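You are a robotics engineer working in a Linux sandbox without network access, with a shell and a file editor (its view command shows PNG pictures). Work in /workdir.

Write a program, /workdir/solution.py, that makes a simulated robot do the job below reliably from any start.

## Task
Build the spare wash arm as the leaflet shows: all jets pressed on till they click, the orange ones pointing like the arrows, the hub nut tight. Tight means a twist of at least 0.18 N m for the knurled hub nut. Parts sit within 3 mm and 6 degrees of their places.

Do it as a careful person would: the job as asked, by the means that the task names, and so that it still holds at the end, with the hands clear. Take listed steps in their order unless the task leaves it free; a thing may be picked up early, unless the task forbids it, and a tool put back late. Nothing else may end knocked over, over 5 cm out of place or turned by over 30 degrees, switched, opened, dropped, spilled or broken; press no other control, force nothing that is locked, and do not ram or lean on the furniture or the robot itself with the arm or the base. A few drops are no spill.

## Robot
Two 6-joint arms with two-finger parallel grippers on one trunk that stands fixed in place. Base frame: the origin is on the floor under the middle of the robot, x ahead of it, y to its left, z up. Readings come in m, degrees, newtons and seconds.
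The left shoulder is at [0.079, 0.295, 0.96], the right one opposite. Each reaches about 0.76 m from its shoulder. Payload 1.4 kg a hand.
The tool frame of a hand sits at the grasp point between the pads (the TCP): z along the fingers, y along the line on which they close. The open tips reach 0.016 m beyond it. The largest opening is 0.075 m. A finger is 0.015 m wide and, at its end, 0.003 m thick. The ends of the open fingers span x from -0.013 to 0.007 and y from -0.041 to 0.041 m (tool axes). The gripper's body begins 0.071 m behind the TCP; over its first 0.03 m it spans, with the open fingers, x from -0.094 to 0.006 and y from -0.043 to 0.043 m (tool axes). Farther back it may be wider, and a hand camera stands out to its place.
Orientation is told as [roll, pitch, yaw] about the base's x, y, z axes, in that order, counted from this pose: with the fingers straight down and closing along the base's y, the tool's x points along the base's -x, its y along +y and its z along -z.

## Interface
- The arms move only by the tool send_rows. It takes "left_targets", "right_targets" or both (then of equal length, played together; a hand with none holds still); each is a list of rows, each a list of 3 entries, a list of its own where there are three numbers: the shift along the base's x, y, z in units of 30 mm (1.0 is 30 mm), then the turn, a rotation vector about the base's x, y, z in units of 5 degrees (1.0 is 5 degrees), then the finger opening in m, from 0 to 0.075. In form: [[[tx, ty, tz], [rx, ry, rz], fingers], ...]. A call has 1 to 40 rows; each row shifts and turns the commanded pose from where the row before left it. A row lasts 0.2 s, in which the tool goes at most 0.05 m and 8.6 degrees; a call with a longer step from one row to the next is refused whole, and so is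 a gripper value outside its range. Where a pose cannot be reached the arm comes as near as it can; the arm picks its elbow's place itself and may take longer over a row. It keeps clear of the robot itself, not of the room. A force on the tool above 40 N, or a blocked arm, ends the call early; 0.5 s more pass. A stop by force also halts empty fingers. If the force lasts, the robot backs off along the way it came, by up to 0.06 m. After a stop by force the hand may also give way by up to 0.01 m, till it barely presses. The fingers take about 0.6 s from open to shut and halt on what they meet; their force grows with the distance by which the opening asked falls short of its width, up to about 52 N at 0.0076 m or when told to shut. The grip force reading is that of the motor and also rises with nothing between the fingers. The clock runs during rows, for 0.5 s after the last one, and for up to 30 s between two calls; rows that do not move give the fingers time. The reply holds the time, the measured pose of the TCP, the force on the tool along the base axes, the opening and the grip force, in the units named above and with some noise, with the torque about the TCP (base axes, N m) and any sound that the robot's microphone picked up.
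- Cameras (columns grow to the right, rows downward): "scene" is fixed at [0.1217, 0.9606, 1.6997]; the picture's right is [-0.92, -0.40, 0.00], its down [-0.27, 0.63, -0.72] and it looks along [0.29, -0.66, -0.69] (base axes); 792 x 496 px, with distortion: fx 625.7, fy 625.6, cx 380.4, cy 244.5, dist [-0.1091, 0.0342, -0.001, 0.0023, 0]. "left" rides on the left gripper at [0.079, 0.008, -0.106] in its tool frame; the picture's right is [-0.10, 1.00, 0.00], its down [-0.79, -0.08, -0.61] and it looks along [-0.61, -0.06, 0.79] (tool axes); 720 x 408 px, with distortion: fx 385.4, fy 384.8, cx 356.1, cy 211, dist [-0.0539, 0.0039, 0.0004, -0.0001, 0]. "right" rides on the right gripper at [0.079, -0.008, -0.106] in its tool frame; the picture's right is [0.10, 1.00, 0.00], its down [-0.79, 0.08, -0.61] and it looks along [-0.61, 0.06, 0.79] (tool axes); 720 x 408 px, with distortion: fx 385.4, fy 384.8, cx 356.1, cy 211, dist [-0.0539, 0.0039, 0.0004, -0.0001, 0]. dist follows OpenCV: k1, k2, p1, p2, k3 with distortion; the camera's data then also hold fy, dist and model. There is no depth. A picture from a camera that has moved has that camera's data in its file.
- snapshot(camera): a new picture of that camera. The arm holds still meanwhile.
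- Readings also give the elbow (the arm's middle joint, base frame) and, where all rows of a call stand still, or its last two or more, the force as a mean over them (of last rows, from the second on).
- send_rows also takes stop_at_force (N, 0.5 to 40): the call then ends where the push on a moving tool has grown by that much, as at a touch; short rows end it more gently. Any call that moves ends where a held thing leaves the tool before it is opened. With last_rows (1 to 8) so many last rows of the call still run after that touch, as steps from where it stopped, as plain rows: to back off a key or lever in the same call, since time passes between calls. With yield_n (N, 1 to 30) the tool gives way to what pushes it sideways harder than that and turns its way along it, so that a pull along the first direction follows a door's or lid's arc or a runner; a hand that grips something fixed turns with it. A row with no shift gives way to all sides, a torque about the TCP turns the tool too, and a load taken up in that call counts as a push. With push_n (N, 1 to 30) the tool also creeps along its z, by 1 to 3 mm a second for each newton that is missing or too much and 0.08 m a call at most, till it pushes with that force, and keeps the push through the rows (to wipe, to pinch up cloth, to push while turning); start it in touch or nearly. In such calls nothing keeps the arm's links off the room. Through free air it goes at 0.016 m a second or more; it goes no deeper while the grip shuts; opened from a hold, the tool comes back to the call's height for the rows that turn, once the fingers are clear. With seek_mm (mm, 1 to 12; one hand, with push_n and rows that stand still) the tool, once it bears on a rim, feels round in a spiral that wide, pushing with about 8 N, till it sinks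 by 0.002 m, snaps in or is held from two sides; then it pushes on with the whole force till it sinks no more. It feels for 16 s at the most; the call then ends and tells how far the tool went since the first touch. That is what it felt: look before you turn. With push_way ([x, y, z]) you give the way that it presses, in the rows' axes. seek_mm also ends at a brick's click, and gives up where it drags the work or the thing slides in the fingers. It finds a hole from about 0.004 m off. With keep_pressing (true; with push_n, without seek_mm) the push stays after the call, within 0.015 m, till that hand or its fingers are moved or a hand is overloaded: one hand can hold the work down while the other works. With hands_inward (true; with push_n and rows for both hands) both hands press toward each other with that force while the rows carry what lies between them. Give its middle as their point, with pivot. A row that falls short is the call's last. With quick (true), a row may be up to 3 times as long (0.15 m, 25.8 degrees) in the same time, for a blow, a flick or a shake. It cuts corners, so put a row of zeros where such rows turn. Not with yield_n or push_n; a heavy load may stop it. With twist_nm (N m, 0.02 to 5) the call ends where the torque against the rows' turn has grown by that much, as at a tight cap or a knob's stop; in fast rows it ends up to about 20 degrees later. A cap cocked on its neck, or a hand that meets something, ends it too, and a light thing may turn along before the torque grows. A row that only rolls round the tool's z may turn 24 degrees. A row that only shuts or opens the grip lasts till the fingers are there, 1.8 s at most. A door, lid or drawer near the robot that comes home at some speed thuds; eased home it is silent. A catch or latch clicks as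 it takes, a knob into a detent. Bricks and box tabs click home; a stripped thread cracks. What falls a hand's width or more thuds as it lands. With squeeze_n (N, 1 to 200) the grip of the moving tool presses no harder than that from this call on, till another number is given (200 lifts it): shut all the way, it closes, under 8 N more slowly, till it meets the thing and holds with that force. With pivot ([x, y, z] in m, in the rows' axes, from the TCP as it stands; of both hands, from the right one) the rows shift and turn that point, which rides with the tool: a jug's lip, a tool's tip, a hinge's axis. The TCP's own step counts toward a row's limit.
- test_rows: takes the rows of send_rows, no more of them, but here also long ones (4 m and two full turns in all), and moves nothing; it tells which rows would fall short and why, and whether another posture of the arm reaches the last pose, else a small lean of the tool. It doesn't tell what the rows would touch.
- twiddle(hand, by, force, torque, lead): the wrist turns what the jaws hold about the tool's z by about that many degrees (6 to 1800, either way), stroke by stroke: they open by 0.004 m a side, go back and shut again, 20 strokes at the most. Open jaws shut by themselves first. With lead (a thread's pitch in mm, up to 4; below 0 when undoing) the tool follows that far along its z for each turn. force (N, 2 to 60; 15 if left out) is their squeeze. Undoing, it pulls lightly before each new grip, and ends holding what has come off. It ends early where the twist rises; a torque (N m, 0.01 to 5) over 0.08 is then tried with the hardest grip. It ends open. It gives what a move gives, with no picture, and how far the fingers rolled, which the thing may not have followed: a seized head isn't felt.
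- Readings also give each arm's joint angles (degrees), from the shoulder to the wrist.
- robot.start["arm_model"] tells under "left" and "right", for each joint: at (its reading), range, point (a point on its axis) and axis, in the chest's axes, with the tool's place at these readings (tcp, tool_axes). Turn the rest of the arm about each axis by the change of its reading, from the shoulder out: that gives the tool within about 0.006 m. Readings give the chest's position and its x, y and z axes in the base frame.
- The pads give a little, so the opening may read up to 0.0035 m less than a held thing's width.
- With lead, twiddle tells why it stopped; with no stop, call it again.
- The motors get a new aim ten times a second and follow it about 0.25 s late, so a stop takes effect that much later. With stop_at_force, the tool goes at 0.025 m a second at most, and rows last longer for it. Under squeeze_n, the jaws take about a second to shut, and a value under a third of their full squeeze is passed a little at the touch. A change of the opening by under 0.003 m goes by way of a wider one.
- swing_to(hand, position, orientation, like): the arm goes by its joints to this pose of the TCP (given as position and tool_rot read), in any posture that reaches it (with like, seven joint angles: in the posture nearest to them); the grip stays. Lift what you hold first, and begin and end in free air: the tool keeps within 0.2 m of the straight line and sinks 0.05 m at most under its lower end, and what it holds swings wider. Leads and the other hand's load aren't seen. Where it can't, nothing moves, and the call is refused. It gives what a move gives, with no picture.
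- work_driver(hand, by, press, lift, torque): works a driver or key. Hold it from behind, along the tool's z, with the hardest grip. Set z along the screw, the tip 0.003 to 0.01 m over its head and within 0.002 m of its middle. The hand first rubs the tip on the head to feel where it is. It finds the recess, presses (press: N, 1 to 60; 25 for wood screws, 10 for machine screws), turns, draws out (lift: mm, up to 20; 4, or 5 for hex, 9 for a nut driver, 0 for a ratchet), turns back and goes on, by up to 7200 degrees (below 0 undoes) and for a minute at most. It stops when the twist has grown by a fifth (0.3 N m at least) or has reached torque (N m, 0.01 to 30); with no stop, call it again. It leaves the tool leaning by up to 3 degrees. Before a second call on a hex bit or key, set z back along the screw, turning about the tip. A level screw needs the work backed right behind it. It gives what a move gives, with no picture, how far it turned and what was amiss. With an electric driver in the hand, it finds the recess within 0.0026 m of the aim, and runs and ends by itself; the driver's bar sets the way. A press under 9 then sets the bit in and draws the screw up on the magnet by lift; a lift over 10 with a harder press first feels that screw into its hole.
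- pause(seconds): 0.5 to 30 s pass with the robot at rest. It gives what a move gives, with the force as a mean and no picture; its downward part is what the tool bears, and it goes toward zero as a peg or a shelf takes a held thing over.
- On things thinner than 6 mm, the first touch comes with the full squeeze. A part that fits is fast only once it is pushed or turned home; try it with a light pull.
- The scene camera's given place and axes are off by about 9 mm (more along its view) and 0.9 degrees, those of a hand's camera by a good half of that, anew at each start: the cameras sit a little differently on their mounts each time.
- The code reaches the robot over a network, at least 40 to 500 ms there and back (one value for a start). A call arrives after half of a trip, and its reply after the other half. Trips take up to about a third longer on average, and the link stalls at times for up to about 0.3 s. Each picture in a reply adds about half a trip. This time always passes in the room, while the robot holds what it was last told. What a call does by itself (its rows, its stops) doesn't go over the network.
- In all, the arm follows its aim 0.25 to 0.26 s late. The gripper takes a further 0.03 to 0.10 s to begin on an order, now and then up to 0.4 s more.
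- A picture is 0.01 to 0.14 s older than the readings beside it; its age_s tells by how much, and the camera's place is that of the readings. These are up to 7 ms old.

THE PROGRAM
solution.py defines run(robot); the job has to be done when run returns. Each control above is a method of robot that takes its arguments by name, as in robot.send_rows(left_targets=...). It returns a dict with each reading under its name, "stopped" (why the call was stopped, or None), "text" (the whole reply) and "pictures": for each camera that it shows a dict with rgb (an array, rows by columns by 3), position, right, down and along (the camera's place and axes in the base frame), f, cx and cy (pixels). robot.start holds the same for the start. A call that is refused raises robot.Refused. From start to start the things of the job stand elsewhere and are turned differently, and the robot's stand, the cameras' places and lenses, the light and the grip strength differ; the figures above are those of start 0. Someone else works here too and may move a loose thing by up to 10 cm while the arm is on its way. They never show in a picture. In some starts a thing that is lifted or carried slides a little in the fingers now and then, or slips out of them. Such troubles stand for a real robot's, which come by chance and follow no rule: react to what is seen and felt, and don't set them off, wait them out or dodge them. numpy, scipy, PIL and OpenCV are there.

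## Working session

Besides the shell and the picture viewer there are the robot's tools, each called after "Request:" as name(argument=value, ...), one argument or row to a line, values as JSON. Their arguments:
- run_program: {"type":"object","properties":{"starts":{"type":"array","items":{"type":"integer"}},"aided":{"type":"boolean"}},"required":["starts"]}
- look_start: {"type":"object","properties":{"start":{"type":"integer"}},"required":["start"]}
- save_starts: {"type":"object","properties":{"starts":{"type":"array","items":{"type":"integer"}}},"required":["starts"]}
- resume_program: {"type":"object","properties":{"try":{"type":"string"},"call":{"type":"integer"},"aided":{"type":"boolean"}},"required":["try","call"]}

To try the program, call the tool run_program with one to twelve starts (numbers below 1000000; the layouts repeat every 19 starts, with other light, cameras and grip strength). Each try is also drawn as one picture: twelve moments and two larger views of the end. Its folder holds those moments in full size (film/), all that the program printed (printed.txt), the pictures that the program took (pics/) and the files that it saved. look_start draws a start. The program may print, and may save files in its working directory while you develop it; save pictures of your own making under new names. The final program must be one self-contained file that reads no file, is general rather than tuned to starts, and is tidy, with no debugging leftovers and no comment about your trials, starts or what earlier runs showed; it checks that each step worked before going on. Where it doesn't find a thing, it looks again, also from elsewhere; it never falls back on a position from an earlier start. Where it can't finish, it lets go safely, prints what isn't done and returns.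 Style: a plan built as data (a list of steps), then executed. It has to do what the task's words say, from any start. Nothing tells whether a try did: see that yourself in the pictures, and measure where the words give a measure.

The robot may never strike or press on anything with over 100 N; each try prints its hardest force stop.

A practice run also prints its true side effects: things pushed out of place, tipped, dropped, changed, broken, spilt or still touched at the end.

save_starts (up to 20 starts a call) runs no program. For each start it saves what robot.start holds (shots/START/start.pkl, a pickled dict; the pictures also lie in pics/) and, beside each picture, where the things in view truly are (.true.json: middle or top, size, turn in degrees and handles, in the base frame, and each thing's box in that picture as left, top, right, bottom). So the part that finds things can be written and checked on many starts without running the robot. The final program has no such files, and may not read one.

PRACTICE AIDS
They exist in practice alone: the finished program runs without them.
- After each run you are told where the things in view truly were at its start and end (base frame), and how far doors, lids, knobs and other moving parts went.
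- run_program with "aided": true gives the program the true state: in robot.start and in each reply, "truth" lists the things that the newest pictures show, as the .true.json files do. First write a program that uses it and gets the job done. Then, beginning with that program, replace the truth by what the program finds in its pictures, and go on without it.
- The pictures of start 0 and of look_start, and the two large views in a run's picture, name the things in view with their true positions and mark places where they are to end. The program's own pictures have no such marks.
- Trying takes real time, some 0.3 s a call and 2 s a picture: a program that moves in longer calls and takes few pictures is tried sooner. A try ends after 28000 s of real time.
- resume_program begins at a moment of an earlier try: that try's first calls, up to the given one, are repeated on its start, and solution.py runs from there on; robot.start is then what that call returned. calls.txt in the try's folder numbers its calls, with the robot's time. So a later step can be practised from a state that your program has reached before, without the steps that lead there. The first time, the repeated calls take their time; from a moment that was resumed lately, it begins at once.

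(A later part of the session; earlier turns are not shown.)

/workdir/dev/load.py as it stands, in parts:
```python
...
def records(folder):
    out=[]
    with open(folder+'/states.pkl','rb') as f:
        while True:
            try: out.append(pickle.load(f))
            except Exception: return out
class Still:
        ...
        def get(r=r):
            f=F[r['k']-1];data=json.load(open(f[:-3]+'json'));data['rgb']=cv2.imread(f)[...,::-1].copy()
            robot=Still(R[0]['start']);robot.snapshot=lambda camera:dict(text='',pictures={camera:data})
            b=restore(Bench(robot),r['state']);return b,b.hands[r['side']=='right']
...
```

Request:
run_program(
  starts=[191,193,194,197,202,203,204,205,206,207,208,211],
  aided=true,
)

```text
start 191: the program ran to its end; ended at 931 s after 518 calls; force stops 0; side effects: none; picture: runs/030_start191/film.png
truly, at the start (base frame, m): drive jet middle [0.386, 0.209, 0.756], turned -176.0 degrees; slip ring middle [0.369, 0.07, 0.752], turned 112.0 degrees; bearing collar middle [0.491, 0.108, 0.754], turned -83.0 degrees; hub seal middle [0.449, -0.325, 0.752], turned 162.0 degrees; round jet middle [0.534, 0.243, 0.749], turned -177.0 degrees; round jet middle [0.505, -0.097, 0.756], turned -102.0 degrees; round jet middle [0.564, -0.328, 0.756], turned 115.0 degrees; round jet middle [0.473, -0.162, 0.756], turned 89.0 degrees; drive jet middle [0.536, -0.385, 0.748], turned -149.0 degrees; knurled hub nut middle [0.36, -0.321, 0.756], turned 44.0 degrees; green work board middle [0.53, -0.05, 0.744], turned -90.0 degrees; spare wash arm middle [0.565, -0.05, 0.778], turned -90.0 degrees
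truly, at the end (base frame, m): drive jet middle [0.498, 0.079, 0.772], turned 83.0 degrees; slip ring middle [0.475, -0.095, 0.768], turned 85.0 degrees; bearing collar middle [0.475, -0.094, 0.778], turned -121.0 degrees; hub seal middle [0.475, -0.094, 0.788], turned 133.0 degrees; round jet middle [0.487, 0.023, 0.772], turned 40.0 degrees; round jet middle [0.482, -0.029, 0.772], turned -111.0 degrees; round jet middle [0.464, -0.212, 0.772], turned 129.0 degrees; round jet middle [0.469, -0.159, 0.772], turned 84.0 degrees; knurled hub nut middle [0.475, -0.094, 0.8], turned 34.0 degrees; spare wash arm middle [0.475, -0.094, 0.778], turned -96.0 degrees
33 the round jet does not lie as noted
349 the hub seal sits badly in the fingers
370 the hub seal sits badly in the fingers
414 the hub nut does not lie as noted
The hub nut holds 0.43 N m.
end 518 calls 117 pics 1631 s real 98 cpu; votes 20704

start 193: the program ran to its end; ended at 852 s after 494 calls; force stops 0; side effects: none; picture: runs/030_start193/film.png
truly, at the start (base frame, m): drive jet middle [0.39, 0.057, 0.756], turned 14.0 degrees; slip ring middle [0.353, 0.14, 0.752], turned -105.0 degrees; bearing collar middle [0.422, -0.046, 0.754], turned 32.0 degrees; hub seal middle [0.531, 0.263, 0.752], turned -148.0 degrees; round jet middle [0.361, -0.02, 0.756], turned -171.0 degrees; round jet middle [0.432, 0.213, 0.756], turned 48.0 degrees; round jet middle [0.45, 0.138, 0.756], turned 121.0 degrees; round jet middle [0.609, -0.358, 0.748], turned -152.0 degrees; drive jet middle [0.581, -0.258, 0.756], turned -42.0 degrees; knurled hub nut middle [0.411, -0.265, 0.756], turned 113.0 degrees; green work board middle [0.53, 0.0, 0.744], turned -90.0 degrees; spare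 wash arm middle [0.565, 0.0, 0.778], turned -90.0 degrees
truly, at the end (base frame, m): drive jet middle [0.551, 0.039, 0.772], turned 72.0 degrees; slip ring middle [0.496, -0.127, 0.768], turned -163.0 degrees; bearing collar middle [0.496, -0.127, 0.778], turned 36.0 degrees; hub seal middle [0.496, -0.127, 0.788], turned 155.0 degrees; round jet middle [0.477, -0.189, 0.772], turned 141.0 degrees; round jet middle [0.529, -0.014, 0.772], turned 22.0 degrees; round jet middle [0.514, -0.065, 0.772], turned 105.0 degrees; round jet middle [0.462, -0.24, 0.772], turned -140.0 degrees; drive jet middle [0.44, -0.293, 0.772], turned -106.0 degrees; knurled hub nut middle [0.495, -0.127, 0.8], turned 106.0 degrees; spare wash arm middle [0.495, -0.127, 0.778], turned -107.0 degrees
The hub nut holds 0.46 N m.
end 494 calls 96 pics 1510 s real 72 cpu; votes 20585

start 194: the program ran to its end; ended at 681 s after 392 calls; force stops 0; side effects: none; picture: runs/030_start194/film.png
truly, at the start (base frame, m): drive jet middle [0.324, 0.096, 0.756], turned 21.0 degrees; slip ring middle [0.36, 0.306, 0.752], turned -46.0 degrees; bearing collar middle [0.4, 0.07, 0.754], turned -90.0 degrees; hub seal middle [0.441, -0.056, 0.752], turned -165.0 degrees; round jet middle [0.391, -0.027, 0.756], turned -137.0 degrees; round jet middle [0.526, 0.312, 0.756], turned -80.0 degrees; round jet middle [0.328, 0.029, 0.756], turned -178.0 degrees; round jet middle [0.327, -0.074, 0.756], turned -27.0 degrees; drive jet middle [0.443, 0.165, 0.756], turned 58.0 degrees; knurled hub nut middle [0.308, -0.023, 0.756], turned 101.0 degrees; green work board middle [0.48, 0.05, 0.744], turned -90.0 degrees; spare wash arm middle [0.515, 0.05, 0.778],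 turned -90.0 degrees
truly, at the end (base frame, m): drive jet middle [0.485, -0.06, 0.773], turned -91.0 degrees; slip ring middle [0.494, 0.115, 0.768], turned -68.0 degrees; bearing collar middle [0.494, 0.115, 0.778], turned -62.0 degrees; hub seal middle [0.495, 0.115, 0.788], turned 171.0 degrees; round jet middle [0.493, 0.05, 0.772], turned -129.0 degrees; round jet middle [0.497, 0.233, 0.772], turned -79.0 degrees; round jet middle [0.496, 0.18, 0.772], turned -172.0 degrees; round jet middle [0.491, -0.003, 0.772], turned -40.0 degrees; knurled hub nut middle [0.494, 0.115, 0.8], turned 117.0 degrees; spare wash arm middle [0.494, 0.115, 0.778], turned -91.0 degrees; green work board middle [0.48, 0.05, 0.744], turned -90.0 degrees
The hub nut holds 0.49 N m.
end 392 calls 83 pics 1271 s real 63 cpu; votes 19499

start 197: the program ran to its end; ended at 1142 s after 568 calls; force stops 0; side effects: none; picture: runs/030_start197/film.png
truly, at the start (base frame, m): drive jet middle [0.534, -0.03, 0.756], turned -98.0 degrees; slip ring middle [0.413, 0.001, 0.752], turned 116.0 degrees; bearing collar middle [0.419, -0.123, 0.754], turned -74.0 degrees; hub seal middle [0.397, -0.28, 0.751], turned -79.0 degrees; round jet middle [0.499, 0.149, 0.756], turned 95.0 degrees; round jet middle [0.547, 0.23, 0.748], turned -131.0 degrees; round jet middle [0.493, -0.459, 0.748], turned -18.0 degrees; round jet middle [0.504, -0.132, 0.756], turned -148.0 degrees; drive jet middle [0.453, -0.361, 0.756], turned -47.0 degrees; knurled hub nut middle [0.538, -0.205, 0.756], turned -164.0 degrees; green work board middle [0.58, -0.1, 0.744], turned -90.0 degrees; spare wash arm middle [0.615, -0.1, 0.778], turned -90.0 degrees
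truly, at the end (base frame, m): drive jet middle [0.553, 0.011, 0.772], turned 73.0 degrees; bearing collar middle [0.498, -0.155, 0.778], turned -74.0 degrees; hub seal middle [0.498, -0.155, 0.788], turned 19.0 degrees; round jet middle [0.516, -0.092, 0.772], turned 68.0 degrees; round jet middle [0.532, -0.042, 0.772], turned -178.0 degrees; round jet middle [0.463, -0.267, 0.772], turned -4.0 degrees; round jet middle [0.478, -0.217, 0.772], turned -166.0 degrees; drive jet middle [0.441, -0.32, 0.772], turned -107.0 degrees; knurled hub nut middle [0.497, -0.155, 0.8], turned -176.0 degrees; spare wash arm middle [0.497, -0.155, 0.778], turned -107.0 degrees
75 the round jet does not lie as noted
The hub nut holds 0.50 N m.
end 568 calls 116 pics 1982 s real 89 cpu; votes 23350

start 202: the program ran to its end; ended at 819 s after 457 calls; force stops 0; side effects: none; picture: runs/030_start202/film.png
truly, at the start (base frame, m): slip ring middle [0.488, 0.094, 0.752], turned -81.0 degrees; bearing collar middle [0.361, -0.226, 0.754], turned -178.0 degrees; hub seal middle [0.43, -0.335, 0.744], turned -78.0 degrees; round jet middle [0.359, -0.028, 0.756], turned -89.0 degrees; round jet middle [0.432, 0.255, 0.756], turned -4.0 degrees; round jet middle [0.528, -0.265, 0.756], turned -101.0 degrees; round jet middle [0.469, -0.099, 0.756], turned 162.0 degrees; drive jet middle [0.552, -0.309, 0.748], turned 96.0 degrees; knurled hub nut middle [0.489, -0.017, 0.756], turned 93.0 degrees
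truly, at the end (base frame, m): slip ring middle [0.466, 0.07, 0.768], turned -101.0 degrees; bearing collar middle [0.466, 0.07, 0.778], turned -159.0 degrees; hub seal middle [0.466, 0.07, 0.788], turned -38.0 degrees; round jet middle [0.466, 0.135, 0.772], turned -60.0 degrees; round jet middle [0.466, -0.048, 0.772], turned -88.0 degrees; round jet middle [0.466, 0.005, 0.772], turned 153.0 degrees; drive jet middle [0.46, -0.105, 0.772], turned -89.0 degrees; knurled hub nut middle [0.466, 0.07, 0.8], turned 79.0 degrees; spare wash arm middle [0.466, 0.07, 0.778], turned -90.0 degrees
145 the drive jet does not lie as noted
The hub nut holds 0.48 N m.
end 457 calls 101 pics 1494 s real 79 cpu; votes 14445

start 203: the program ran to its end; ended at 948 s after 444 calls; force stops 0; side effects: none; picture: runs/030_start203/film.png
truly, at the start (base frame, m): drive jet middle [0.505, 0.28, 0.756], turned -65.0 degrees; slip ring middle [0.331, 0.123, 0.752], turned -5.0 degrees; bearing collar middle [0.411, 0.135, 0.754], turned -9.0 degrees; hub seal middle [0.305, -0.027, 0.752], turned 81.0 degrees; round jet middle [0.381, 0.37, 0.748], turned 65.0 degrees; round jet middle [0.324, 0.071, 0.756], turned -19.0 degrees; round jet middle [0.528, -0.243, 0.748], turned -59.0 degrees; round jet middle [0.431, -0.05, 0.756], turned 112.0 degrees; drive jet middle [0.388, 0.015, 0.756], turned 137.0 degrees; knurled hub nut middle [0.307, -0.229, 0.754], turned -14.0 degrees; green work board middle [0.48, 0.05, 0.744], turned -90.0 degrees; spare wash arm middle [0.515, 0.05, 0.778], turned -90.0 degrees
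truly, at the end (base frame, m): drive jet middle [0.483, 0.295, 0.772], turned 91.0 degrees; slip ring middle [0.483, 0.12, 0.768], turned 6.0 degrees; bearing collar middle [0.483, 0.12, 0.778], turned -10.0 degrees; hub seal middle [0.483, 0.12, 0.788], turned 128.0 degrees; round jet middle [0.479, 0.238, 0.772], turned 47.0 degrees; round jet middle [0.481, 0.185, 0.772], turned 33.0 degrees; round jet middle [0.487, 0.002, 0.772], turned -109.0 degrees; round jet middle [0.485, 0.055, 0.772], turned 38.0 degrees; drive jet middle [0.483, -0.055, 0.772], turned -88.0 degrees; knurled hub nut middle [0.483, 0.12, 0.8], turned -18.0 degrees; spare wash arm middle [0.483, 0.12, 0.778], turned -88.0 degrees; green work board middle [0.48, 0.05, 0.744], turned -90.0 degrees
82 the round jet does not lie as noted
316 the hub nut slipped out of the fingers
The hub nut holds 0.48 N m.
end 444 calls 107 pics 1524 s real 82 cpu; votes 25672

start 204: the program ran to its end; ended at 1204 s after 644 calls; force stops 0; side effects: none; picture: runs/030_start204/film.png
truly, at the start (base frame, m): drive jet middle [0.437, 0.244, 0.756], turned 56.0 degrees; slip ring middle [0.526, 0.185, 0.752], turned -14.0 degrees; bearing collar middle [0.509, 0.385, 0.746], turned 1.0 degrees; hub seal middle [0.421, 0.02, 0.752], turned 71.0 degrees; round jet middle [0.439, 0.167, 0.756], turned 1.0 degrees; round jet middle [0.416, 0.349, 0.749], turned -1.0 degrees; round jet middle [0.635, -0.2, 0.756], turned -161.0 degrees; round jet middle [0.591, -0.209, 0.756], turned -147.0 degrees; drive jet middle [0.51, -0.163, 0.756], turned 81.0 degrees; knurled hub nut middle [0.556, -0.287, 0.748], turned -78.0 degrees; green work board middle [0.58, 0.05, 0.744],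 turned -90.0 degrees; spare wash arm middle [0.615, 0.05, 0.778], turned -90.0 degrees
truly, at the end (base frame, m): drive jet middle [0.484, 0.113, 0.772], turned 74.0 degrees; slip ring middle [0.436, -0.055, 0.768], turned -60.0 degrees; bearing collar middle [0.436, -0.055, 0.778], turned -69.0 degrees; hub seal middle [0.436, -0.055, 0.788], turned 39.0 degrees; round jet middle [0.452, 0.008, 0.772], turned -14.0 degrees; round jet middle [0.465, 0.059, 0.772], turned -49.0 degrees; round jet middle [0.421, -0.118, 0.772], turned -156.0 degrees; round jet middle [0.408, -0.17, 0.772], turned -153.0 degrees; drive jet middle [0.39, -0.224, 0.772], turned -103.0 degrees; knurled hub nut middle [0.437, -0.055, 0.8], turned -77.0 degrees; spare wash arm middle [0.437, -0.055, 0.778], turned -104.0 degrees
355 the drive jet did not go on
The hub nut holds 0.51 N m.
end 644 calls 129 pics 2062 s real 106 cpu; votes 20106

start 205: the program ran to its end; ended at 807 s after 394 calls; force stops 0; side effects: none; picture: runs/030_start205/film.png
truly, at the start (base frame, m): drive jet middle [0.501, 0.241, 0.756], turned 151.0 degrees; slip ring middle [0.334, 0.037, 0.752], turned -163.0 degrees; bearing collar middle [0.421, -0.102, 0.754], turned -49.0 degrees; hub seal middle [0.34, -0.052, 0.752], turned -114.0 degrees; round jet middle [0.434, -0.015, 0.756], turned 166.0 degrees; round jet middle [0.302, 0.265, 0.756], turned 33.0 degrees; round jet middle [0.388, -0.262, 0.756], turned 119.0 degrees; round jet middle [0.433, -0.303, 0.749], turned 178.0 degrees; drive jet middle [0.479, -0.358, 0.748], turned 167.0 degrees; knurled hub nut middle [0.319, -0.124, 0.756], turned 104.0 degrees; green work board middle [0.48, 0.0, 0.744],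 turned -90.0 degrees; spare wash arm middle [0.515, 0.0, 0.778], turned -90.0 degrees
truly, at the end (base frame, m): drive jet middle [0.477, 0.284, 0.772], turned 90.0 degrees; slip ring middle [0.474, 0.109, 0.768], turned -143.0 degrees; bearing collar middle [0.474, 0.109, 0.778], turned -69.0 degrees; hub seal middle [0.474, 0.109, 0.788], turned -115.0 degrees; round jet middle [0.473, 0.174, 0.772], turned 176.0 degrees; round jet middle [0.473, 0.227, 0.772], turned 62.0 degrees; round jet middle [0.475, 0.044, 0.772], turned 139.0 degrees; round jet middle [0.476, -0.009, 0.772], turned -79.0 degrees; drive jet middle [0.471, -0.066, 0.772], turned -88.0 degrees; knurled hub nut middle [0.474, 0.109, 0.8], turned 123.0 degrees; spare wash arm middle [0.474, 0.109, 0.778], turned -89.0 degrees
The hub nut holds 0.47 N m.
end 394 calls 88 pics 1422 s real 64 cpu; votes 12649

start 206: the program ran to its end; ended at 937 s after 513 calls; force stops 0; side effects: none; picture: runs/030_start206/film.png
truly, at the start (base frame, m): drive jet middle [0.636, 0.241, 0.756], turned -133.0 degrees; slip ring middle [0.541, 0.352, 0.744], turned 159.0 degrees; bearing collar middle [0.473, 0.069, 0.754], turned -9.0 degrees; hub seal middle [0.511, 0.184, 0.752], turned 127.0 degrees; round jet middle [0.476, 0.132, 0.756], turned 84.0 degrees; round jet middle [0.59, 0.297, 0.748], turned -60.0 degrees; round jet middle [0.555, 0.057, 0.756], turned -148.0 degrees; round jet middle [0.457, 0.005, 0.756], turned -52.0 degrees; drive jet middle [0.466, -0.194, 0.756], turned 86.0 degrees; knurled hub nut middle [0.589, -0.286, 0.754], turned 165.0 degrees
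truly, at the end (base frame, m): drive jet middle [0.489, 0.286, 0.772], turned 90.0 degrees; slip ring middle [0.486, 0.111, 0.768], turned 129.0 degrees; bearing collar middle [0.486, 0.111, 0.778], turned 1.0 degrees; hub seal middle [0.486, 0.111, 0.788], turned 112.0 degrees; round jet middle [0.485, 0.176, 0.772], turned 46.0 degrees; round jet middle [0.485, 0.229, 0.772], turned -139.0 degrees; round jet middle [0.487, 0.046, 0.772], turned -168.0 degrees; round jet middle [0.488, -0.007, 0.772], turned -73.0 degrees; drive jet middle [0.483, -0.064, 0.772], turned -89.0 degrees; knurled hub nut middle [0.486, 0.111, 0.8], turned 111.0 degrees; spare wash arm middle [0.486, 0.111, 0.778], turned -89.0 degrees
86 the round jet does not lie as noted
187 the fingers did not get down to the drive jet
The hub nut holds 0.44 N m.
end 513 calls 117 pics 1610 s real 83 cpu; votes 19353

start 207: the program ran to its end; ended at 902 s after 462 calls; force stops 0; side effects: none; picture: runs/030_start207/film.png
truly, at the start (base frame, m): drive jet middle [0.408, 0.35, 0.756], turned -178.0 degrees; slip ring middle [0.551, 0.427, 0.744], turned 114.0 degrees; bearing collar middle [0.408, 0.065, 0.754], turned -16.0 degrees; hub seal middle [0.447, 0.179, 0.752], turned 155.0 degrees; round jet middle [0.451, 0.349, 0.756], turned 110.0 degrees; round jet middle [0.553, -0.007, 0.756], turned -172.0 degrees; round jet middle [0.413, 0.125, 0.756], turned 133.0 degrees; round jet middle [0.446, -0.172, 0.756], turned -40.0 degrees; drive jet middle [0.57, -0.139, 0.756], turned -163.0 degrees; knurled hub nut middle [0.489, -0.057, 0.756], turned 31.0 degrees; green work board middle [0.58, 0.1, 0.744], turned -90.0 degrees
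truly, at the end (base frame, m): drive jet middle [0.476, 0.317, 0.772], turned 89.0 degrees; slip ring middle [0.47, 0.143, 0.768], turned 82.0 degrees; bearing collar middle [0.47, 0.142, 0.778], turned -29.0 degrees; hub seal middle [0.47, 0.142, 0.788], turned 150.0 degrees; round jet middle [0.47, 0.26, 0.772], turned 90.0 degrees; round jet middle [0.47, 0.077, 0.772], turned -160.0 degrees; round jet middle [0.47, 0.207, 0.772], turned 134.0 degrees; round jet middle [0.47, 0.024, 0.772], turned -30.0 degrees; drive jet middle [0.465, -0.033, 0.772], turned -89.0 degrees; knurled hub nut middle [0.47, 0.142, 0.8], turned 46.0 degrees; spare wash arm middle [0.47, 0.142, 0.778], turned -90.0 degrees
The hub nut holds 0.47 N m.
end 462 calls 104 pics 1503 s real 83 cpu; votes 19199

start 208: the program ran to its end; ended at 1493 s after 821 calls; force stops 0; side effects: none; picture: runs/030_start208/film.png
truly, at the start (base frame, m): drive jet middle [0.509, 0.054, 0.756], turned -178.0 degrees; slip ring middle [0.356, 0.127, 0.752], turned -10.0 degrees; bearing collar middle [0.429, -0.03, 0.754], turned 135.0 degrees; hub seal middle [0.537, -0.329, 0.752], turned 151.0 degrees; round jet middle [0.449, 0.184, 0.756], turned -11.0 degrees; round jet middle [0.408, 0.152, 0.756], turned -54.0 degrees; round jet middle [0.376, -0.382, 0.748], turned -92.0 degrees; round jet middle [0.431, -0.202, 0.756], turned 54.0 degrees; drive jet middle [0.382, -0.207, 0.756], turned 147.0 degrees; knurled hub nut middle [0.363, -0.114, 0.756], turned -69.0 degrees; green work board middle [0.53, -0.05, 0.744], turned -90.0 degrees; spare wash arm middle [0.565, -0.05, 0.778], turned -90.0 degrees
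truly, at the end (base frame, m): drive jet middle [0.51, -0.007, 0.772], turned 54.0 degrees; slip ring middle [0.404, -0.147, 0.768], turned -80.0 degrees; bearing collar middle [0.404, -0.147, 0.778], turned 99.0 degrees; hub seal middle [0.404, -0.147, 0.788], turned 100.0 degrees; round jet middle [0.473, -0.051, 0.772], turned -44.0 degrees; round jet middle [0.442, -0.094, 0.772], turned -97.0 degrees; round jet middle [0.336, -0.243, 0.772], turned -105.0 degrees; round jet middle [0.367, -0.2, 0.772], turned 22.0 degrees; drive jet middle [0.299, -0.287, 0.772], turned -125.0 degrees; knurled hub nut middle [0.405, -0.147, 0.8], turned -113.0 degrees; spare wash arm middle [0.405, -0.147, 0.778], turned -125.0 degrees; green work board middle [0.53, -0.049, 0.744], turned -90.0 degrees
329 the hub seal was not made out in the fingers
478 the wash arm is not where it was
528 the wash arm is not where it was
575 the wash arm is not where it was
623 the wash arm is not where it was
671 the wash arm is not where it was
718 the wash arm is not where it was
768 the wash arm is not where it was
817 the wash arm is not where it was
NOT DONE tighten the hub nut
end 821 calls 148 pics 2804 s real 214 cpu; votes 19263

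start 211: the program ran to its end; ended at 888 s after 468 calls; force stops 0; side effects: none; picture: runs/030_start211/film.png
truly, at the start (base frame, m): drive jet middle [0.413, 0.227, 0.756], turned 71.0 degrees; slip ring middle [0.467, 0.116, 0.752], turned 89.0 degrees; bearing collar middle [0.527, 0.288, 0.752], turned -36.0 degrees; hub seal middle [0.444, 0.042, 0.752], turned -93.0 degrees; round jet middle [0.461, 0.266, 0.756], turned -100.0 degrees; round jet middle [0.388, 0.03, 0.751], turned -50.0 degrees; round jet middle [0.416, -0.331, 0.748], turned -54.0 degrees; round jet middle [0.423, -0.231, 0.756], turned -164.0 degrees; drive jet middle [0.514, -0.122, 0.756], turned 122.0 degrees; knurled hub nut middle [0.526, 0.061, 0.756], turned 1.0 degrees; green work board middle [0.58, 0.0, 0.744], turned -90.0 degrees; spare wash arm middle [0.615, 0.0, 0.778], turned -90.0 degrees
truly, at the end (base frame, m): drive jet middle [0.522, 0.002, 0.772], turned 82.0 degrees; slip ring middle [0.496, -0.171, 0.768], turned 53.0 degrees; bearing collar middle [0.496, -0.171, 0.778], turned 179.0 degrees; hub seal middle [0.496, -0.171, 0.788], turned -92.0 degrees; round jet middle [0.51, -0.054, 0.772], turned -124.0 degrees; round jet middle [0.504, -0.107, 0.772], turned -92.0 degrees; round jet middle [0.483, -0.288, 0.772], turned -39.0 degrees; round jet middle [0.489, -0.236, 0.772], turned -158.0 degrees; drive jet middle [0.471, -0.344, 0.772], turned -96.0 degrees; knurled hub nut middle [0.496, -0.171, 0.8], turned 12.0 degrees; spare wash arm middle [0.496, -0.171, 0.778], turned -97.0 degrees
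The hub nut holds 0.48 N m.
end 468 calls 106 pics 1540 s real 89 cpu; votes 16576
```

```bash
cd /workdir/runs; for s in 208 193 205; do echo == $s; grep " st \|wind\|TROUBLE\|slide\|stopped" 030_start$s/log.txt | sed -n '/ st /,$p' | head -48 | cut -c1-100; done
```

```text
== 208
      st 396 lean_on push 8.7 twist 0.0 roll -78.7 aim -78.3
      st 397 roll push 7.8 twist 0.09 roll 80.4 aim 80.7
      st 406 lean_on push 11.9 twist 0.01 roll -78.8 aim -78.7
      st 407 roll push 9.5 twist 0.02 roll 79.4 aim 80.4
      st 414 lean_on push 10.5 twist -0.01 roll -78.7 aim -78.2
      st 415 roll push 7.9 twist 0.07 roll 79.9 aim 80.8
      st 423 lean_on push 12.2 twist -0.01 roll -78.7 aim -79.0
      st 424 roll push 11.1 twist 0.07 roll 79.3 aim 80.0
      st 435 lean_on push 11.5 twist -0.01 roll -78.8 aim -78.4
      st 436 roll push 10.0 twist 0.04 roll 79.5 aim 80.5
      st 444 lean_on push 9.5 twist -0.02 roll -77.0 aim -76.6
      st 445 roll push 9.5 twist 0.02 roll 81.7 aim 82.3
      st 452 lean_on push 11.0 twist 0.01 roll -77.8 aim -77.8
      > 453 stopped in row 17 (right hand): the torque grew by the amount asked; the commanded pose 
      st 453 roll push -1.2 twist 0.0 roll -6.3 aim -6.3
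      st 454 lean_on push 10.9 twist 0.01 roll -6.2 aim -6.2
      st 455 roll push 10.9 twist 0.04 roll -5.7 aim -4.8
      st 456 roll push 9.7 twist 0.07 roll -5.0 aim -3.5
      st 457 roll push 10.6 twist 0.16 roll -4.0 aim -2.1
      st 458 roll push 10.1 twist 0.15 roll -3.0 aim -0.7
      st 459 roll push 9.9 twist 0.17 roll -1.9 aim 0.6
      st 460 roll push 9.8 twist 0.21 roll -0.1 aim 2.0
      st 461 roll push 11.1 twist 0.13 roll 1.4 aim 3.4
      st 462 roll push 10.2 twist 0.17 roll 2.2 aim 4.7
      st 463 roll push 9.7 twist 0.17 roll 3.6 aim 6.1
      st 464 roll push 10.5 twist 0.28 roll 4.5 aim 7.5
      st 465 roll push 9.7 twist 0.25 roll 5.9 aim 8.8
      st 466 roll push 10.7 twist 0.34 roll 6.8 aim 10.2
      st 467 roll push 11.1 twist 0.29 roll 8.5 aim 11.6
      st 468 roll push 9.7 twist 0.35 roll 9.2 aim 12.9
      st 469 roll push 11.1 twist 0.36 roll 10.4 aim 14.3
      st 470 roll push 10.1 twist 0.34 roll 11.9 aim 15.7
      st 471 roll push 9.3 twist 0.31 roll 13.8 aim 17.0
      st 472 roll push 9.0 twist 0.33 roll 14.9 aim 18.4
      st 473 roll push 10.5 twist 0.34 roll 15.9 aim 19.8
      st 474 roll push 10.5 twist 0.4 roll 17.4 aim 21.1
    wind 0.34
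  TROUBLE 478 the wash arm is not where it was
  slide 482 [ 454.79 -104.85  748.99] -> [ 453.38 -102.09  748.99]
      st 502 lean_on push 9.6 twist -0.02 roll -79.5 aim -79.5
      > 503 stopped in row 3 (right hand): the torque grew by the amount asked; the commanded pose i
      st 503 roll push 1.3 twist -0.04 roll -73.7 aim -73.7
      st 504 lean_on push 12.9 twist -0.03 roll -73.8 aim -73.7
      st 505 roll push 11.6 twist 0.08 roll -73.6 aim -72.2
      st 506 roll push 10.8 twist 0.06 roll -72.1 aim -70.8
      st 507 roll push 10.1 twist 0.04 roll -70.5 aim -69.3
      st 508 roll push 10.2 twist 0.1 roll -69.2 aim -67.9
      st 509 roll push 9.5 twist 0.1 roll -67.9 aim -66.4
== 193
      st 424 lean_on push 9.1 twist 0.0 roll -79.6 aim -79.7
      st 425 roll push 7.4 twist 0.04 roll 78.9 aim 79.6
      st 433 lean_on push 11.8 twist 0.01 roll -77.1 aim -77.1
      st 434 roll push 11.0 twist 0.01 roll 81.7 aim 82.2
      st 441 lean_on push 10.6 twist 0.02 roll -77.7 aim -78.0
      st 442 roll push 11.1 twist 0.02 roll 80.6 aim 81.4
      st 449 lean_on push 7.7 twist 0.04 roll -78.5 aim -78.1
      st 450 roll push 8.9 twist 0.09 roll 80.5 aim 81.3
      st 459 lean_on push 9.4 twist 0.06 roll -77.2 aim -77.3
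      st 460 roll push 10.0 twist 0.09 roll 81.1 aim 82.1
      st 467 lean_on push 8.1 twist 0.07 roll -78.1 aim -78.1
      st 468 roll push 8.5 twist 0.06 roll 80.3 aim 81.3
      st 475 lean_on push 8.7 twist 0.0 roll -78.4 aim -78.1
      > 476 stopped in row 17 (right hand): the torque grew by the amount asked; the commanded pose 
      st 476 roll push 0.8 twist -0.03 roll -7.9 aim -7.9
      st 477 lean_on push 8.7 twist 0.0 roll -7.8 aim -7.8
      st 478 roll push 10.1 twist 0.05 roll -7.4 aim -6.4
      st 479 roll push 9.0 twist 0.09 roll -6.1 aim -5.0
      st 480 roll push 7.2 twist 0.11 roll -5.2 aim -3.7
      st 481 roll push 7.6 twist 0.19 roll -4.2 aim -2.3
      st 482 roll push 7.9 twist 0.17 roll -2.8 aim -0.9
      st 483 roll push 8.7 twist 0.22 roll -1.8 aim 0.4
      st 484 roll push 9.2 twist 0.19 roll -0.1 aim 1.8
      st 485 roll push 9.8 twist 0.31 roll 0.6 aim 3.2
      st 486 roll push 9.4 twist 0.24 roll 2.4 aim 4.5
      st 487 roll push 10.3 twist 0.33 roll 3.0 aim 5.9
      st 488 roll push 8.6 twist 0.46 roll 4.0 aim 7.3
      st 489 roll push 9.6 twist 0.47 roll 5.1 aim 8.7
    wind 0.46
== 205
      st 330 lean_on push 9.9 twist -0.04 roll 80.3 aim 80.4
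      st 331 roll push 10.4 twist 0.05 roll -77.7 aim -78.7
      st 338 lean_on push 9.8 twist -0.01 roll 80.5 aim 80.6
      st 339 roll push 9.7 twist 0.02 roll -78.0 aim -78.5
      st 346 lean_on push 10.0 twist -0.05 roll 80.6 aim 80.6
      st 347 roll push 8.9 twist 0.02 roll -77.6 aim -78.6
      st 354 lean_on push 11.1 twist 0.04 roll 80.9 aim 80.4
      st 355 roll push 13.9 twist 0.03 roll -78.0 aim -78.7
      st 362 lean_on push 8.3 twist -0.01 roll 80.6 aim 80.9
      st 363 roll push 7.7 twist 0.01 roll -77.3 aim -78.3
      st 370 lean_on push 10.9 twist -0.03 roll 80.7 aim 80.6
      st 371 roll push 12.2 twist 0.03 roll -76.9 aim -78.6
      st 378 lean_on push 9.2 twist 0.04 roll 80.9 aim 80.3
      > 379 stopped in row 16 (left hand): the torque grew by the amount asked; the commanded pose i
      st 379 roll push 1.0 twist 0.01 roll 14.5 aim 14.5
      st 380 lean_on push 10.6 twist 0.04 roll 14.5 aim 14.5
      st 381 roll push 10.0 twist 0.11 roll 14.4 aim 13.1
      st 382 roll push 8.1 twist 0.18 roll 13.8 aim 11.8
      st 383 roll push 7.2 twist 0.19 roll 12.5 aim 10.4
      st 384 roll push 7.8 twist 0.23 roll 11.4 aim 9.0
      st 385 roll push 6.9 twist 0.23 roll 10.5 aim 7.7
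      st 386 roll push 8.3 twist 0.33 roll 9.4 aim 6.3
      st 387 roll push 7.3 twist 0.38 roll 8.3 aim 4.9
      st 388 roll push 10.1 twist 0.47 roll 7.4 aim 3.6
      st 389 roll push 11.0 twist 0.52 roll 6.5 aim 2.2
    wind 0.47
```

```bash
cd /workdir/runs; sed -n '/^press on drive jet 1/,/^bring the hub/p' 030_start194/log.txt | cut -c1-170;  grep -v "^        " 030_start191/log.txt | grep -B8 -A3 "sits badly" | cut -c1-220;  grep -v "^        " 030_start206/log.txt | grep -B4 -A12 "did not get down" | cut -c1-220; grep -v "^        " 030_start208/log.txt | grep -B10 -A22 "TROUBLE 329" | cut -c1-220
```

```text
press on drive jet 1 [141 calls 209s cpu 23]
  pick 141 left drive jet flat 0.96 [423.94 171.82 748.25] h-31 cost 1.0 y-31 t-0 -> y0 t-0 False
    width 0.0178
         150 ['go'] [ 1.24 -1.44 36.39 -0.14 -0.24 -0.06] F [ 1.9 -1.4  0. ]
      look 151 [ 0.3  -1.64 36.14 -0.21 -0.23 -0.44] true ['[-173.0 6.0 61] y179 T1']
         152 ['line'] [-0.22 -0.48 22.62  0.02  0.04  0.15] F [-1.   0.6  0.7]
      look 153 [ 0.23 -0.45 22.67  0.   -0.08  0.27] true ['[-175.0 6.0 47] y180 T0']
         154 ['trim'] [-1.91  0.08 16.32  0.1   0.59 -0.02] F [-4.4  0.5  0.8]
         155 ['trim'] [ 0.06 -0.13 12.56  0.02  0.19 -0.19] F [-1.1  0.1  0.9]
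      look 156 [-0.03  0.12 12.3   0.02  0.24 -0.16] true ['[-175.0 6.0 37] y179 T0']
    lined 156 [-0.03  0.12 12.3   0.02  0.24 -0.16] inhand [-0.37  0.09 -0.11 -0.02 -0.03 -0.41]
         157 ['trim'] [ 1.53 -0.01  6.58  0.02  0.02 -0.16] F [ 0.2 -0.2  0.1]
         158 ['trim'] [ 0.03  0.03  5.16  0.05  0.31 -0.03] F [0.7 0.  0.5]
         159 ['lean_on'] [-0.02 -0.15  3.5   0.01  0.42 -0.03] F [-1.  -0.7  1.1]
         160 ['lean_on'] [ 0.2  -0.19  0.45  0.01  0.4  -0.01] F [ 0.2 -0.5  2.1]
         161 ['lean_on'] [ 0.5  -0.21 -0.02  0.    0.31 -0.02] F [-1.1 -0.5  3.2]
      > 162 heard: snap
         162 ['lean_on'] [ 0.32 -0.05 -1.43  0.06  0.43 -0.03] F [-0.9 -0.3  4.6]
         163 ['lean_on'] [ 0.3  -0.05 -1.88  0.06  0.42 -0.03] F [-3.3  0.1  6.2]
         164 ['lean_on'] [ 0.48 -0.08 -2.27  0.06  0.44 -0.04] F [-2.8  1.4  8.5]
    pressed True [ 0.48 -0.07 -2.27] y0 t-1 -0.0 F 8.5
         165 ['relax'] [-0.76  0.07 -1.04  0.08  0.63 -0.03] F [-3.4  0.1 -0.3]
    inspect 168 drive jet [-0.11  0.14  0.2   0.01 -0.35 -0.28] 16.0 ['[-175.0 6.0 24] y179 T0']
press on drive jet 2 [168 calls 249s cpu 26]
  pick 168 right drive jet flat 0.98 [307.39 104.4  748.32] h-69 cost 1.3 y111 t5 -> y-0 t5 False
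    width 0.018
         179 ['go'] [ 1.71 -0.94 36.52  0.25 -0.39  0.52] F [ 2.3 -0.1  0.9]
      look 180 [ 1.25 -0.42 38.39  0.34  1.11 -1.52] true ['[175.0 -9.0 64] y-1 T1']
         181 ['line'] [-0.18 -1.22 21.76  0.06  0.3  -0.18] F [-0.2  0.7  0.6]
      look 182 [-1.   -0.76 21.62  0.02  0.78 -0.32] true ['[175.0 -7.0 47] y0 T0']
         183 ['trim'] [-1.08 -0.51 18.08  0.19  0.57  0.01] F [ 0.6  0.2 -0.3]
         184 ['trim'] [ 1.17  0.41 14.96  0.39  0.07  0.32] F [-3.9 -0.8 -0.4]
      look 185 [ 1.21  0.57 15.7   0.71 -0.41  0.46] true ['[176.0 -8.0 41] y1 T1']
         186 ['trim'] [ 0.44  0.14 11.05  0.71 -0.43  0.39] F [-2.9 -0.8 -0.7]
    lined 186 [ 0.44  0.14 11.05  0.71 -0.43  0.39] inhand [-1.26  0.05  2.29  0.32  1.59 -1.93]
         187 ['trim'] [-0.34 -0.29  5.03  0.73 -0.52  0.34] F [-1.7 -1.1  0. ]
         188 ['lean_on'] [-0.67 -0.46  2.12  0.73 -0.52  0.33] F [-0.5 -0.6 -0.2]
         189 ['lean_on'] [-0.83 -0.5  -0.37  0.72 -0.52  0.34] F [-0.5  0.4  1.7]
         190 ['lean_on'] [-0.89 -0.49 -0.84  0.72 -0.45  0.33] F [-0.3  0.3  2.8]
         191 ['lean_on'] [-0.83 -0.55 -1.3   0.72 -0.44  0.32] F [-1.  -1.   5.4]
         192 ['lean_on'] [-1.16 -0.64 -1.4   0.71 -0.41  0.32] F [ 1.4 -0.1  8.1]
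         193 ['lean_on'] [-1.19 -0.72 -1.62  0.72 -0.49  0.33] F [-1.1 -0.1  7. ]
         194 ['lean_on'] [-1.11 -0.67 -2.27  0.72 -0.45  0.37] F [-0.7  0.1 10. ]
         195 ['lean_on'] [-1.02 -0.66 -2.4   0.72 -0.5   0.33] F [-1.9 -0.5 11.4]
         196 ['lean_on'] [-0.96 -0.68 -2.79  0.72 -0.51  0.32] F [-3.8 -2.  13.3]
         197 ['lean_on'] [-1.02 -0.73 -3.29  0.72 -0.51  0.37] F [-4.4 -1.9 12.8]
         198 ['lean_on'] [-1.13 -0.78 -3.7   0.72 -0.51  0.36] F [-4.1 -1.9 14.9]
         199 ['lean_on'] [-1.47 -0.91 -3.93  0.73 -0.58  0.34] F [-4.  -1.8 17.2]
         200 ['lean_on'] [-1.59 -1.11 -4.33  0.74 -0.68  0.32] F [-3.3 -2.9 18.6]
         201 ['lean_on'] [-1.79 -1.32 -4.73  0.76 -0.87  0.34] F [-3.2 -1.  19.9]
         202 ['lean_on'] [-1.87 -1.45 -5.12  0.76 -0.97  0.39] F [-4.3 -2.3 21.6]
    pressed False [ 1.87  1.45 -5.12] y2 t2 0.4 F 21.6
         203 ['relax'] [-1.19 -1.2   1.41  0.8  -1.18  0.42] F [-3.5 -1.7  0.4]
    inspect 206 drive jet [ 0.13 -0.01  0.73 -0.11  0.12  0.15] 16.0 ['[175.0 -6.0 25] y0 T0', '[-175.0 7.0 24] y179 T0']
bring the hub within reach [206 calls 307s cpu 31]
      look 326 [-0.65  1.41 42.65 -0.92  0.02 77.65] true ['[0.0 0.0 74] y-26 T1']
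    lined 327 [-0.24  0.79 39.75 -1.22  0.09 77.86] inhand [ 0.31  0.37  0.51  0.39 -0.37 -0.  ]
    pressed True [ 1.93  1.12 -1.38] y29 t1 79.3 F 6.2
    inspect 339 bearing collar [ 0.06  0.4  -1.64 -0.17  0.01  0.  ] 24.0 ['[1.0 0.0 30] y-24 T0']
put on the hub seal [339 calls 553s cpu 62]
  pick 339 right hub seal flat 0.78 [ 438.82 -324.42  748.17] h-0 cost 1.6 y50 t-0 -> y29 t-0 False
    width 0.0354
      look 349 [-2.24  0.29 50.3   4.32  1.1  70.18] true ['[-1.0 -2.0 93] y231 T3']
  TROUBLE 349 the hub seal sits badly in the fingers
    inspect 360 hub seal None 36.0 []
    inspect 360 hub seal None 45.6 []
    inspect 360 hub seal None 55.2 []
    inspect 360 hub seal None 60.0 []
  pick 360 right hub seal flat 0.79 [ 370.41 -112.24  749.34] h0 cost 1.4 y30 t-0 -> y29 t-0 False
    width 0.0351
      look 370 [-2.28  3.45 55.84  3.64 -1.54 90.28] true ['[-1.0 1.0 99] y231 T2']
  TROUBLE 370 the hub seal sits badly in the fingers
    inspect 381 hub seal None 36.0 []
    inspect 381 hub seal None 45.6 []
    inspect 381 hub seal None 55.2 []
    inspect 177 round jet [ 0.03 -0.23 -0.16  0.13 -0.06  0.  ] 16.0 ['[-65.0 0.1 24] y135 T0', '[-118.0 0.1 24] y-49 T0', '[65.0 -0.1 24] y-79 T0', '[118.0 -1.1 24] y17 T0']
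press on drive jet 1 [177 calls 281s cpu 29]
  pick 177 left drive jet flat 0.73 [628.9  246.13 751.54] h137 cost 5.6 y-33 t30 -> y-90 t30 [550.44 247.77 751.58]
    settle 4.5
  TROUBLE 187 the fingers did not get down to the drive jet
    inspect 191 drive jet None 16.0 []
    inspect 191 drive jet None 19.2 []
    inspect 191 drive jet None 22.4 []
    inspect 191 drive jet None 24.0 []
  pick 191 left drive jet flat 1.01 [627.47 247.77 751.26] h138 cost 7.9 y8 t25 -> y-70 t25 [549.93 248.45 751.28]
    width 0.0173
  pick 205 left drive jet flat 0.96 [550.09 252.88 750.96] h91 cost 2.3 y91 t20 -> y2 t20 False
    width 0.018
      look 217 [-1.73  0.14 35.55 -0.06  0.61 -1.35] true ['[-176.0 4.1 60] y178 T1']
      look 219 [ 2.39  0.32 23.19  0.44 -2.59  0.73] true ['[-175.9 7.1 48] y180 T1']
      look 222 [ 1.57 -0.23 14.86  0.28 -2.51  0.19] true ['[-174.9 6.1 40] y179 T1']
    lined 223 [ 0.55  0.53 11.3   0.55 -2.14 -0.28] inhand [ 1.94  0.08 -0.45  0.2  -3.32 -0.68]
    lined 304 [-0.11  0.37 40.15 -0.81  0.38 82.72] inhand [ 0.98  1.31  0.63  0.4  -0.27 -0.  ]
    pressed True [ 1.24  1.89 -1.4 ] y41 t1 80.8 F 4.8
    inspect 314 bearing collar [-0.61  0.71 -1.31 -0.33  0.01  0.  ] 24.0 ['[0.0 1.0 30] y227 T0']
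put on the hub seal [314 calls 529s cpu 56]
  pick 314 right hub seal flat 0.71 [ 545.67 -318.89  747.95] h-0 cost 1.6 y20 t5 -> y31 t5 False
      fit 318 wash 0.73 121 0.9
    width 0.0361
      look 324 [ 0.15  2.93 50.66  5.32  0.53 99.77] true ['[2.0 0.0 97] y253 T14']
      look 326 [ 1.3  -0.44 37.3  -1.57 -0.19 99.81] true ['[2.0 -3.0 82] y252 T12']
      look 329 [ 0.17 -0.32 32.94 -1.44 -0.17 98.47] true ['[1.0 -3.0 78] y251 T12']
  TROUBLE 329 the hub seal was not made out in the fingers
    inspect 340 hub seal None 36.0 []
    inspect 340 hub seal None 45.6 []
    inspect 340 hub seal None 55.2 []
    inspect 340 hub seal None 60.0 []
  pick 340 right hub seal flat 0.72 [379.63 -26.48 748.91] h-0 cost 1.5 y40 t5 -> y31 t5 False
    width 0.0354
      look 350 [-1.51  0.35 56.86  0.03 -0.05 80.45] true ['[-1.0 0.0 98] y234 T2']
      look 352 [-0.11 -2.68 36.16 -0.13  0.07 79.96] true ['[0.0 -3.0 77] y234 T2']
      look 355 [-0.11  0.13 31.2   0.3  -0.21 81.7 ] true ['[0.0 0.0 72] y235 T2']
    lined 355 [-0.11  0.13 31.2   0.3  -0.21 81.7 ] inhand [1.1  0.99 0.45 0.09 0.2  0.  ]
    pressed True [ 0.41  1.11 -0.14] y32 t5 80.1 F 7.3
    inspect 364 hub seal [-0.36  0.23  0.82 -0.12 -0.05  0.  ] 36.0 ['[0.0 1.0 40] y231 T0']
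put on the hub nut [364 calls 608s cpu 63]
  pick 364 right hub nut flat 0.75 [ 366.38 -109.58  748.44] h-0 cost 0.3 y30 t5 -> y31 t5 False
    width 0.0407
      look 375 [-1.72 -0.79 47.75  0.59 -0.32 91.12] true ['[-2.0 -1.0 100] y23 T0']
      look 377 [-1.26 -0.95 27.14 -0.04 -0.04 91.1 ] true ['[-1.0 -1.0 80] y23 T0']
      look 380 [ 0.28 -0.96 21.25 -1.01 -0.02 93.19] true ['[0.0 -1.0 74] y26 T1']
    lined 380 [ 0.28 -0.96 21.25 -1.01 -0.02 93.19] inhand [ 0.73  0.3   0.07 -0.14 -0.05 -0.  ]
    pressed True [0.85 0.85 9.54] y34 t4 93.8 F 4.8
    inspect 388 hub nut [ 0.3   0.01 -1.1   0.07 -0.08 -0.  ] 53.5 ['[0.0 0.0 61] y26 T0']
tighten the hub nut [388 calls 646s cpu 67]
```

```bash
cd /workdir/dev; cat > t52.py <<'EOF'
exec(open('/workdir/dev/load.py').read())
for d in sorted(glob.glob('/workdir/runs/030_*')):
    out=[];last=None
    for r in records(d):
        if r['what']=='step' and any(w in r['name'] for w in('tighten','slip ring','round jet 1')): out.append('|'+r['name'].split()[-2][:4] if 'tighten' not in r['name'] else '|TIGHT')
        if r['what']=='look':
            W=[t for t in r['truth'] if 'wash arm' in t['name']]
            if W and (last is None or abs(W[0]['yaw']-last)>=1): last=W[0]['yaw'];out.append(f"{r['n']}:{last:.0f}")
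    print(d[-3:],r.get('side'),' '.join(out))
EOF
python t52.py; cd ../runs; for d in 030_*; do echo $d $(grep " st " $d/log.txt | sed -n '/twist/p' | tail -14 | awk '{printf "%s/%s ", $7,$9}'); done
```

```text
191 None 5:-90 |jet |slip |TIGHT 455:-92 463:-94 488:-97 517:-96
193 None 5:-90 |jet |slip |TIGHT 438:-92 446:-93 454:-94 464:-95 493:-107
194 None 5:-90 |jet 218:-91 |slip |TIGHT 365:-92 391:-91
197 None 5:-90 |jet 106:-91 261:-90 287:-91 341:-90 |slip |TIGHT 506:-91 524:-93 567:-107
202 None 5:-90 |jet |slip |TIGHT 408:-91 456:-90
203 None 5:-90 |jet |slip 375:-89 |TIGHT 385:-90 401:-89 443:-88
204 None 5:-90 56:-89 |jet 122:-90 424:-89 |slip 561:-90 |TIGHT 575:-94 595:-95 611:-96 621:-97 643:-104
205 None 5:-90 |jet |slip |TIGHT 393:-89
206 None 5:-90 56:-89 |jet 114:-90 139:-89 314:-90 |slip |TIGHT 512:-89
207 None 5:-90 |jet |slip |TIGHT
208 right 5:-90 |jet |slip |TIGHT 401:-92 411:-93 419:-94 428:-95 449:-96 478:-117 496:-91 528:-125 543:-91 575:-128 591:-91 623:-125 639:-91 671:-129 686:-91 718:-119 734:-91 768:-123 783:-91 817:-125
211 None 5:-90 52:-89 |jet 121:-90 177:-89 205:-90 |slip |TIGHT 423:-91 467:-97
030_start191 0.04/79.8 -0.02/-78.3 0.09/80.0 0.02/-76.0 -0.01/-5.5 -0.04/-5.4 0.1/-5.1 0.17/-4.5 0.2/-3.5 0.26/-2.3 0.31/-1.3 0.32/-0.4 0.43/0.7 0.44/1.6
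030_start193 -0.03/-7.9 0.0/-7.8 0.05/-7.4 0.09/-6.1 0.11/-5.2 0.19/-4.2 0.17/-2.8 0.22/-1.8 0.19/-0.1 0.31/0.6 0.24/2.4 0.33/3.0 0.46/4.0 0.47/5.1
030_start194 -0.04/80.3 0.09/-78.4 -0.02/80.3 -0.03/12.8 0.05/12.9 0.08/12.6 0.2/11.5 0.19/10.7 0.24/9.6 0.28/8.5 0.33/7.4 0.41/6.4 0.49/5.4 0.57/4.6
030_start197 -0.05/-0.3 0.04/-0.3 0.08/-0.2 0.11/0.4 0.18/1.4 0.24/2.5 0.21/3.8 0.29/4.9 0.32/5.8 0.36/6.8 0.48/8.0 0.34/9.7 0.5/10.3 0.55/11.1
030_start202 -0.05/79.9 0.07/-77.8 -0.01/79.9 -0.05/11.9 0.06/11.9 0.06/11.7 0.17/11.0 0.22/10.1 0.25/8.9 0.3/8.0 0.31/6.9 0.39/5.9 0.48/5.0 0.58/4.0
030_start203 0.0/76.6 0.05/-81.9 0.01/76.7 -0.03/13.1 0.1/13.0 0.08/12.8 0.16/11.9 0.18/10.7 0.21/9.7 0.33/8.5 0.4/7.4 0.4/6.6 0.48/5.5 0.49/4.7
030_start204 0.0/-5.9 0.09/-5.7 0.17/-5.1 0.17/-3.8 0.25/-2.9 0.25/-1.5 0.31/-0.6 0.34/0.9 0.41/1.5 0.39/2.6 0.29/4.9 0.4/5.5 0.51/6.2 0.59/7.0
030_start205 -0.03/80.7 0.03/-76.9 0.04/80.9 0.01/14.5 0.04/14.5 0.11/14.4 0.18/13.8 0.19/12.5 0.23/11.4 0.23/10.5 0.33/9.4 0.38/8.3 0.47/7.4 0.52/6.5
030_start206 -0.04/79.9 0.07/-78.3 -0.04/79.3 0.0/15.0 -0.03/14.9 0.07/14.6 0.17/14.1 0.2/12.8 0.21/11.8 0.29/10.7 0.32/9.8 0.39/8.8 0.44/7.7 0.53/6.7
030_start207 0.04/18.5 0.07/18.4 0.08/17.3 0.11/16.0 0.11/14.7 0.16/13.5 0.18/12.5 0.23/11.3 0.31/10.1 0.31/9.1 0.36/8.1 0.38/6.8 0.47/5.8 0.57/4.8
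030_start208 0.07/-61.7 0.12/-60.6 0.16/-59.3 0.09/-57.8 0.09/-56.0 0.18/-54.9 0.1/-53.6 0.11/-52.5 0.17/-51.1 0.17/-49.7 0.19/-48.4 0.07/-46.5 0.14/-45.4 0.15/-44.0
030_start211 0.06/-14.0 0.14/-13.7 0.18/-13.2 0.21/-11.9 0.25/-10.9 0.31/-9.8 0.21/-8.2 0.31/-7.2 0.32/-5.8 0.35/-4.8 0.26/-2.9 0.41/-2.5 0.48/-1.6 0.59/-0.6
```

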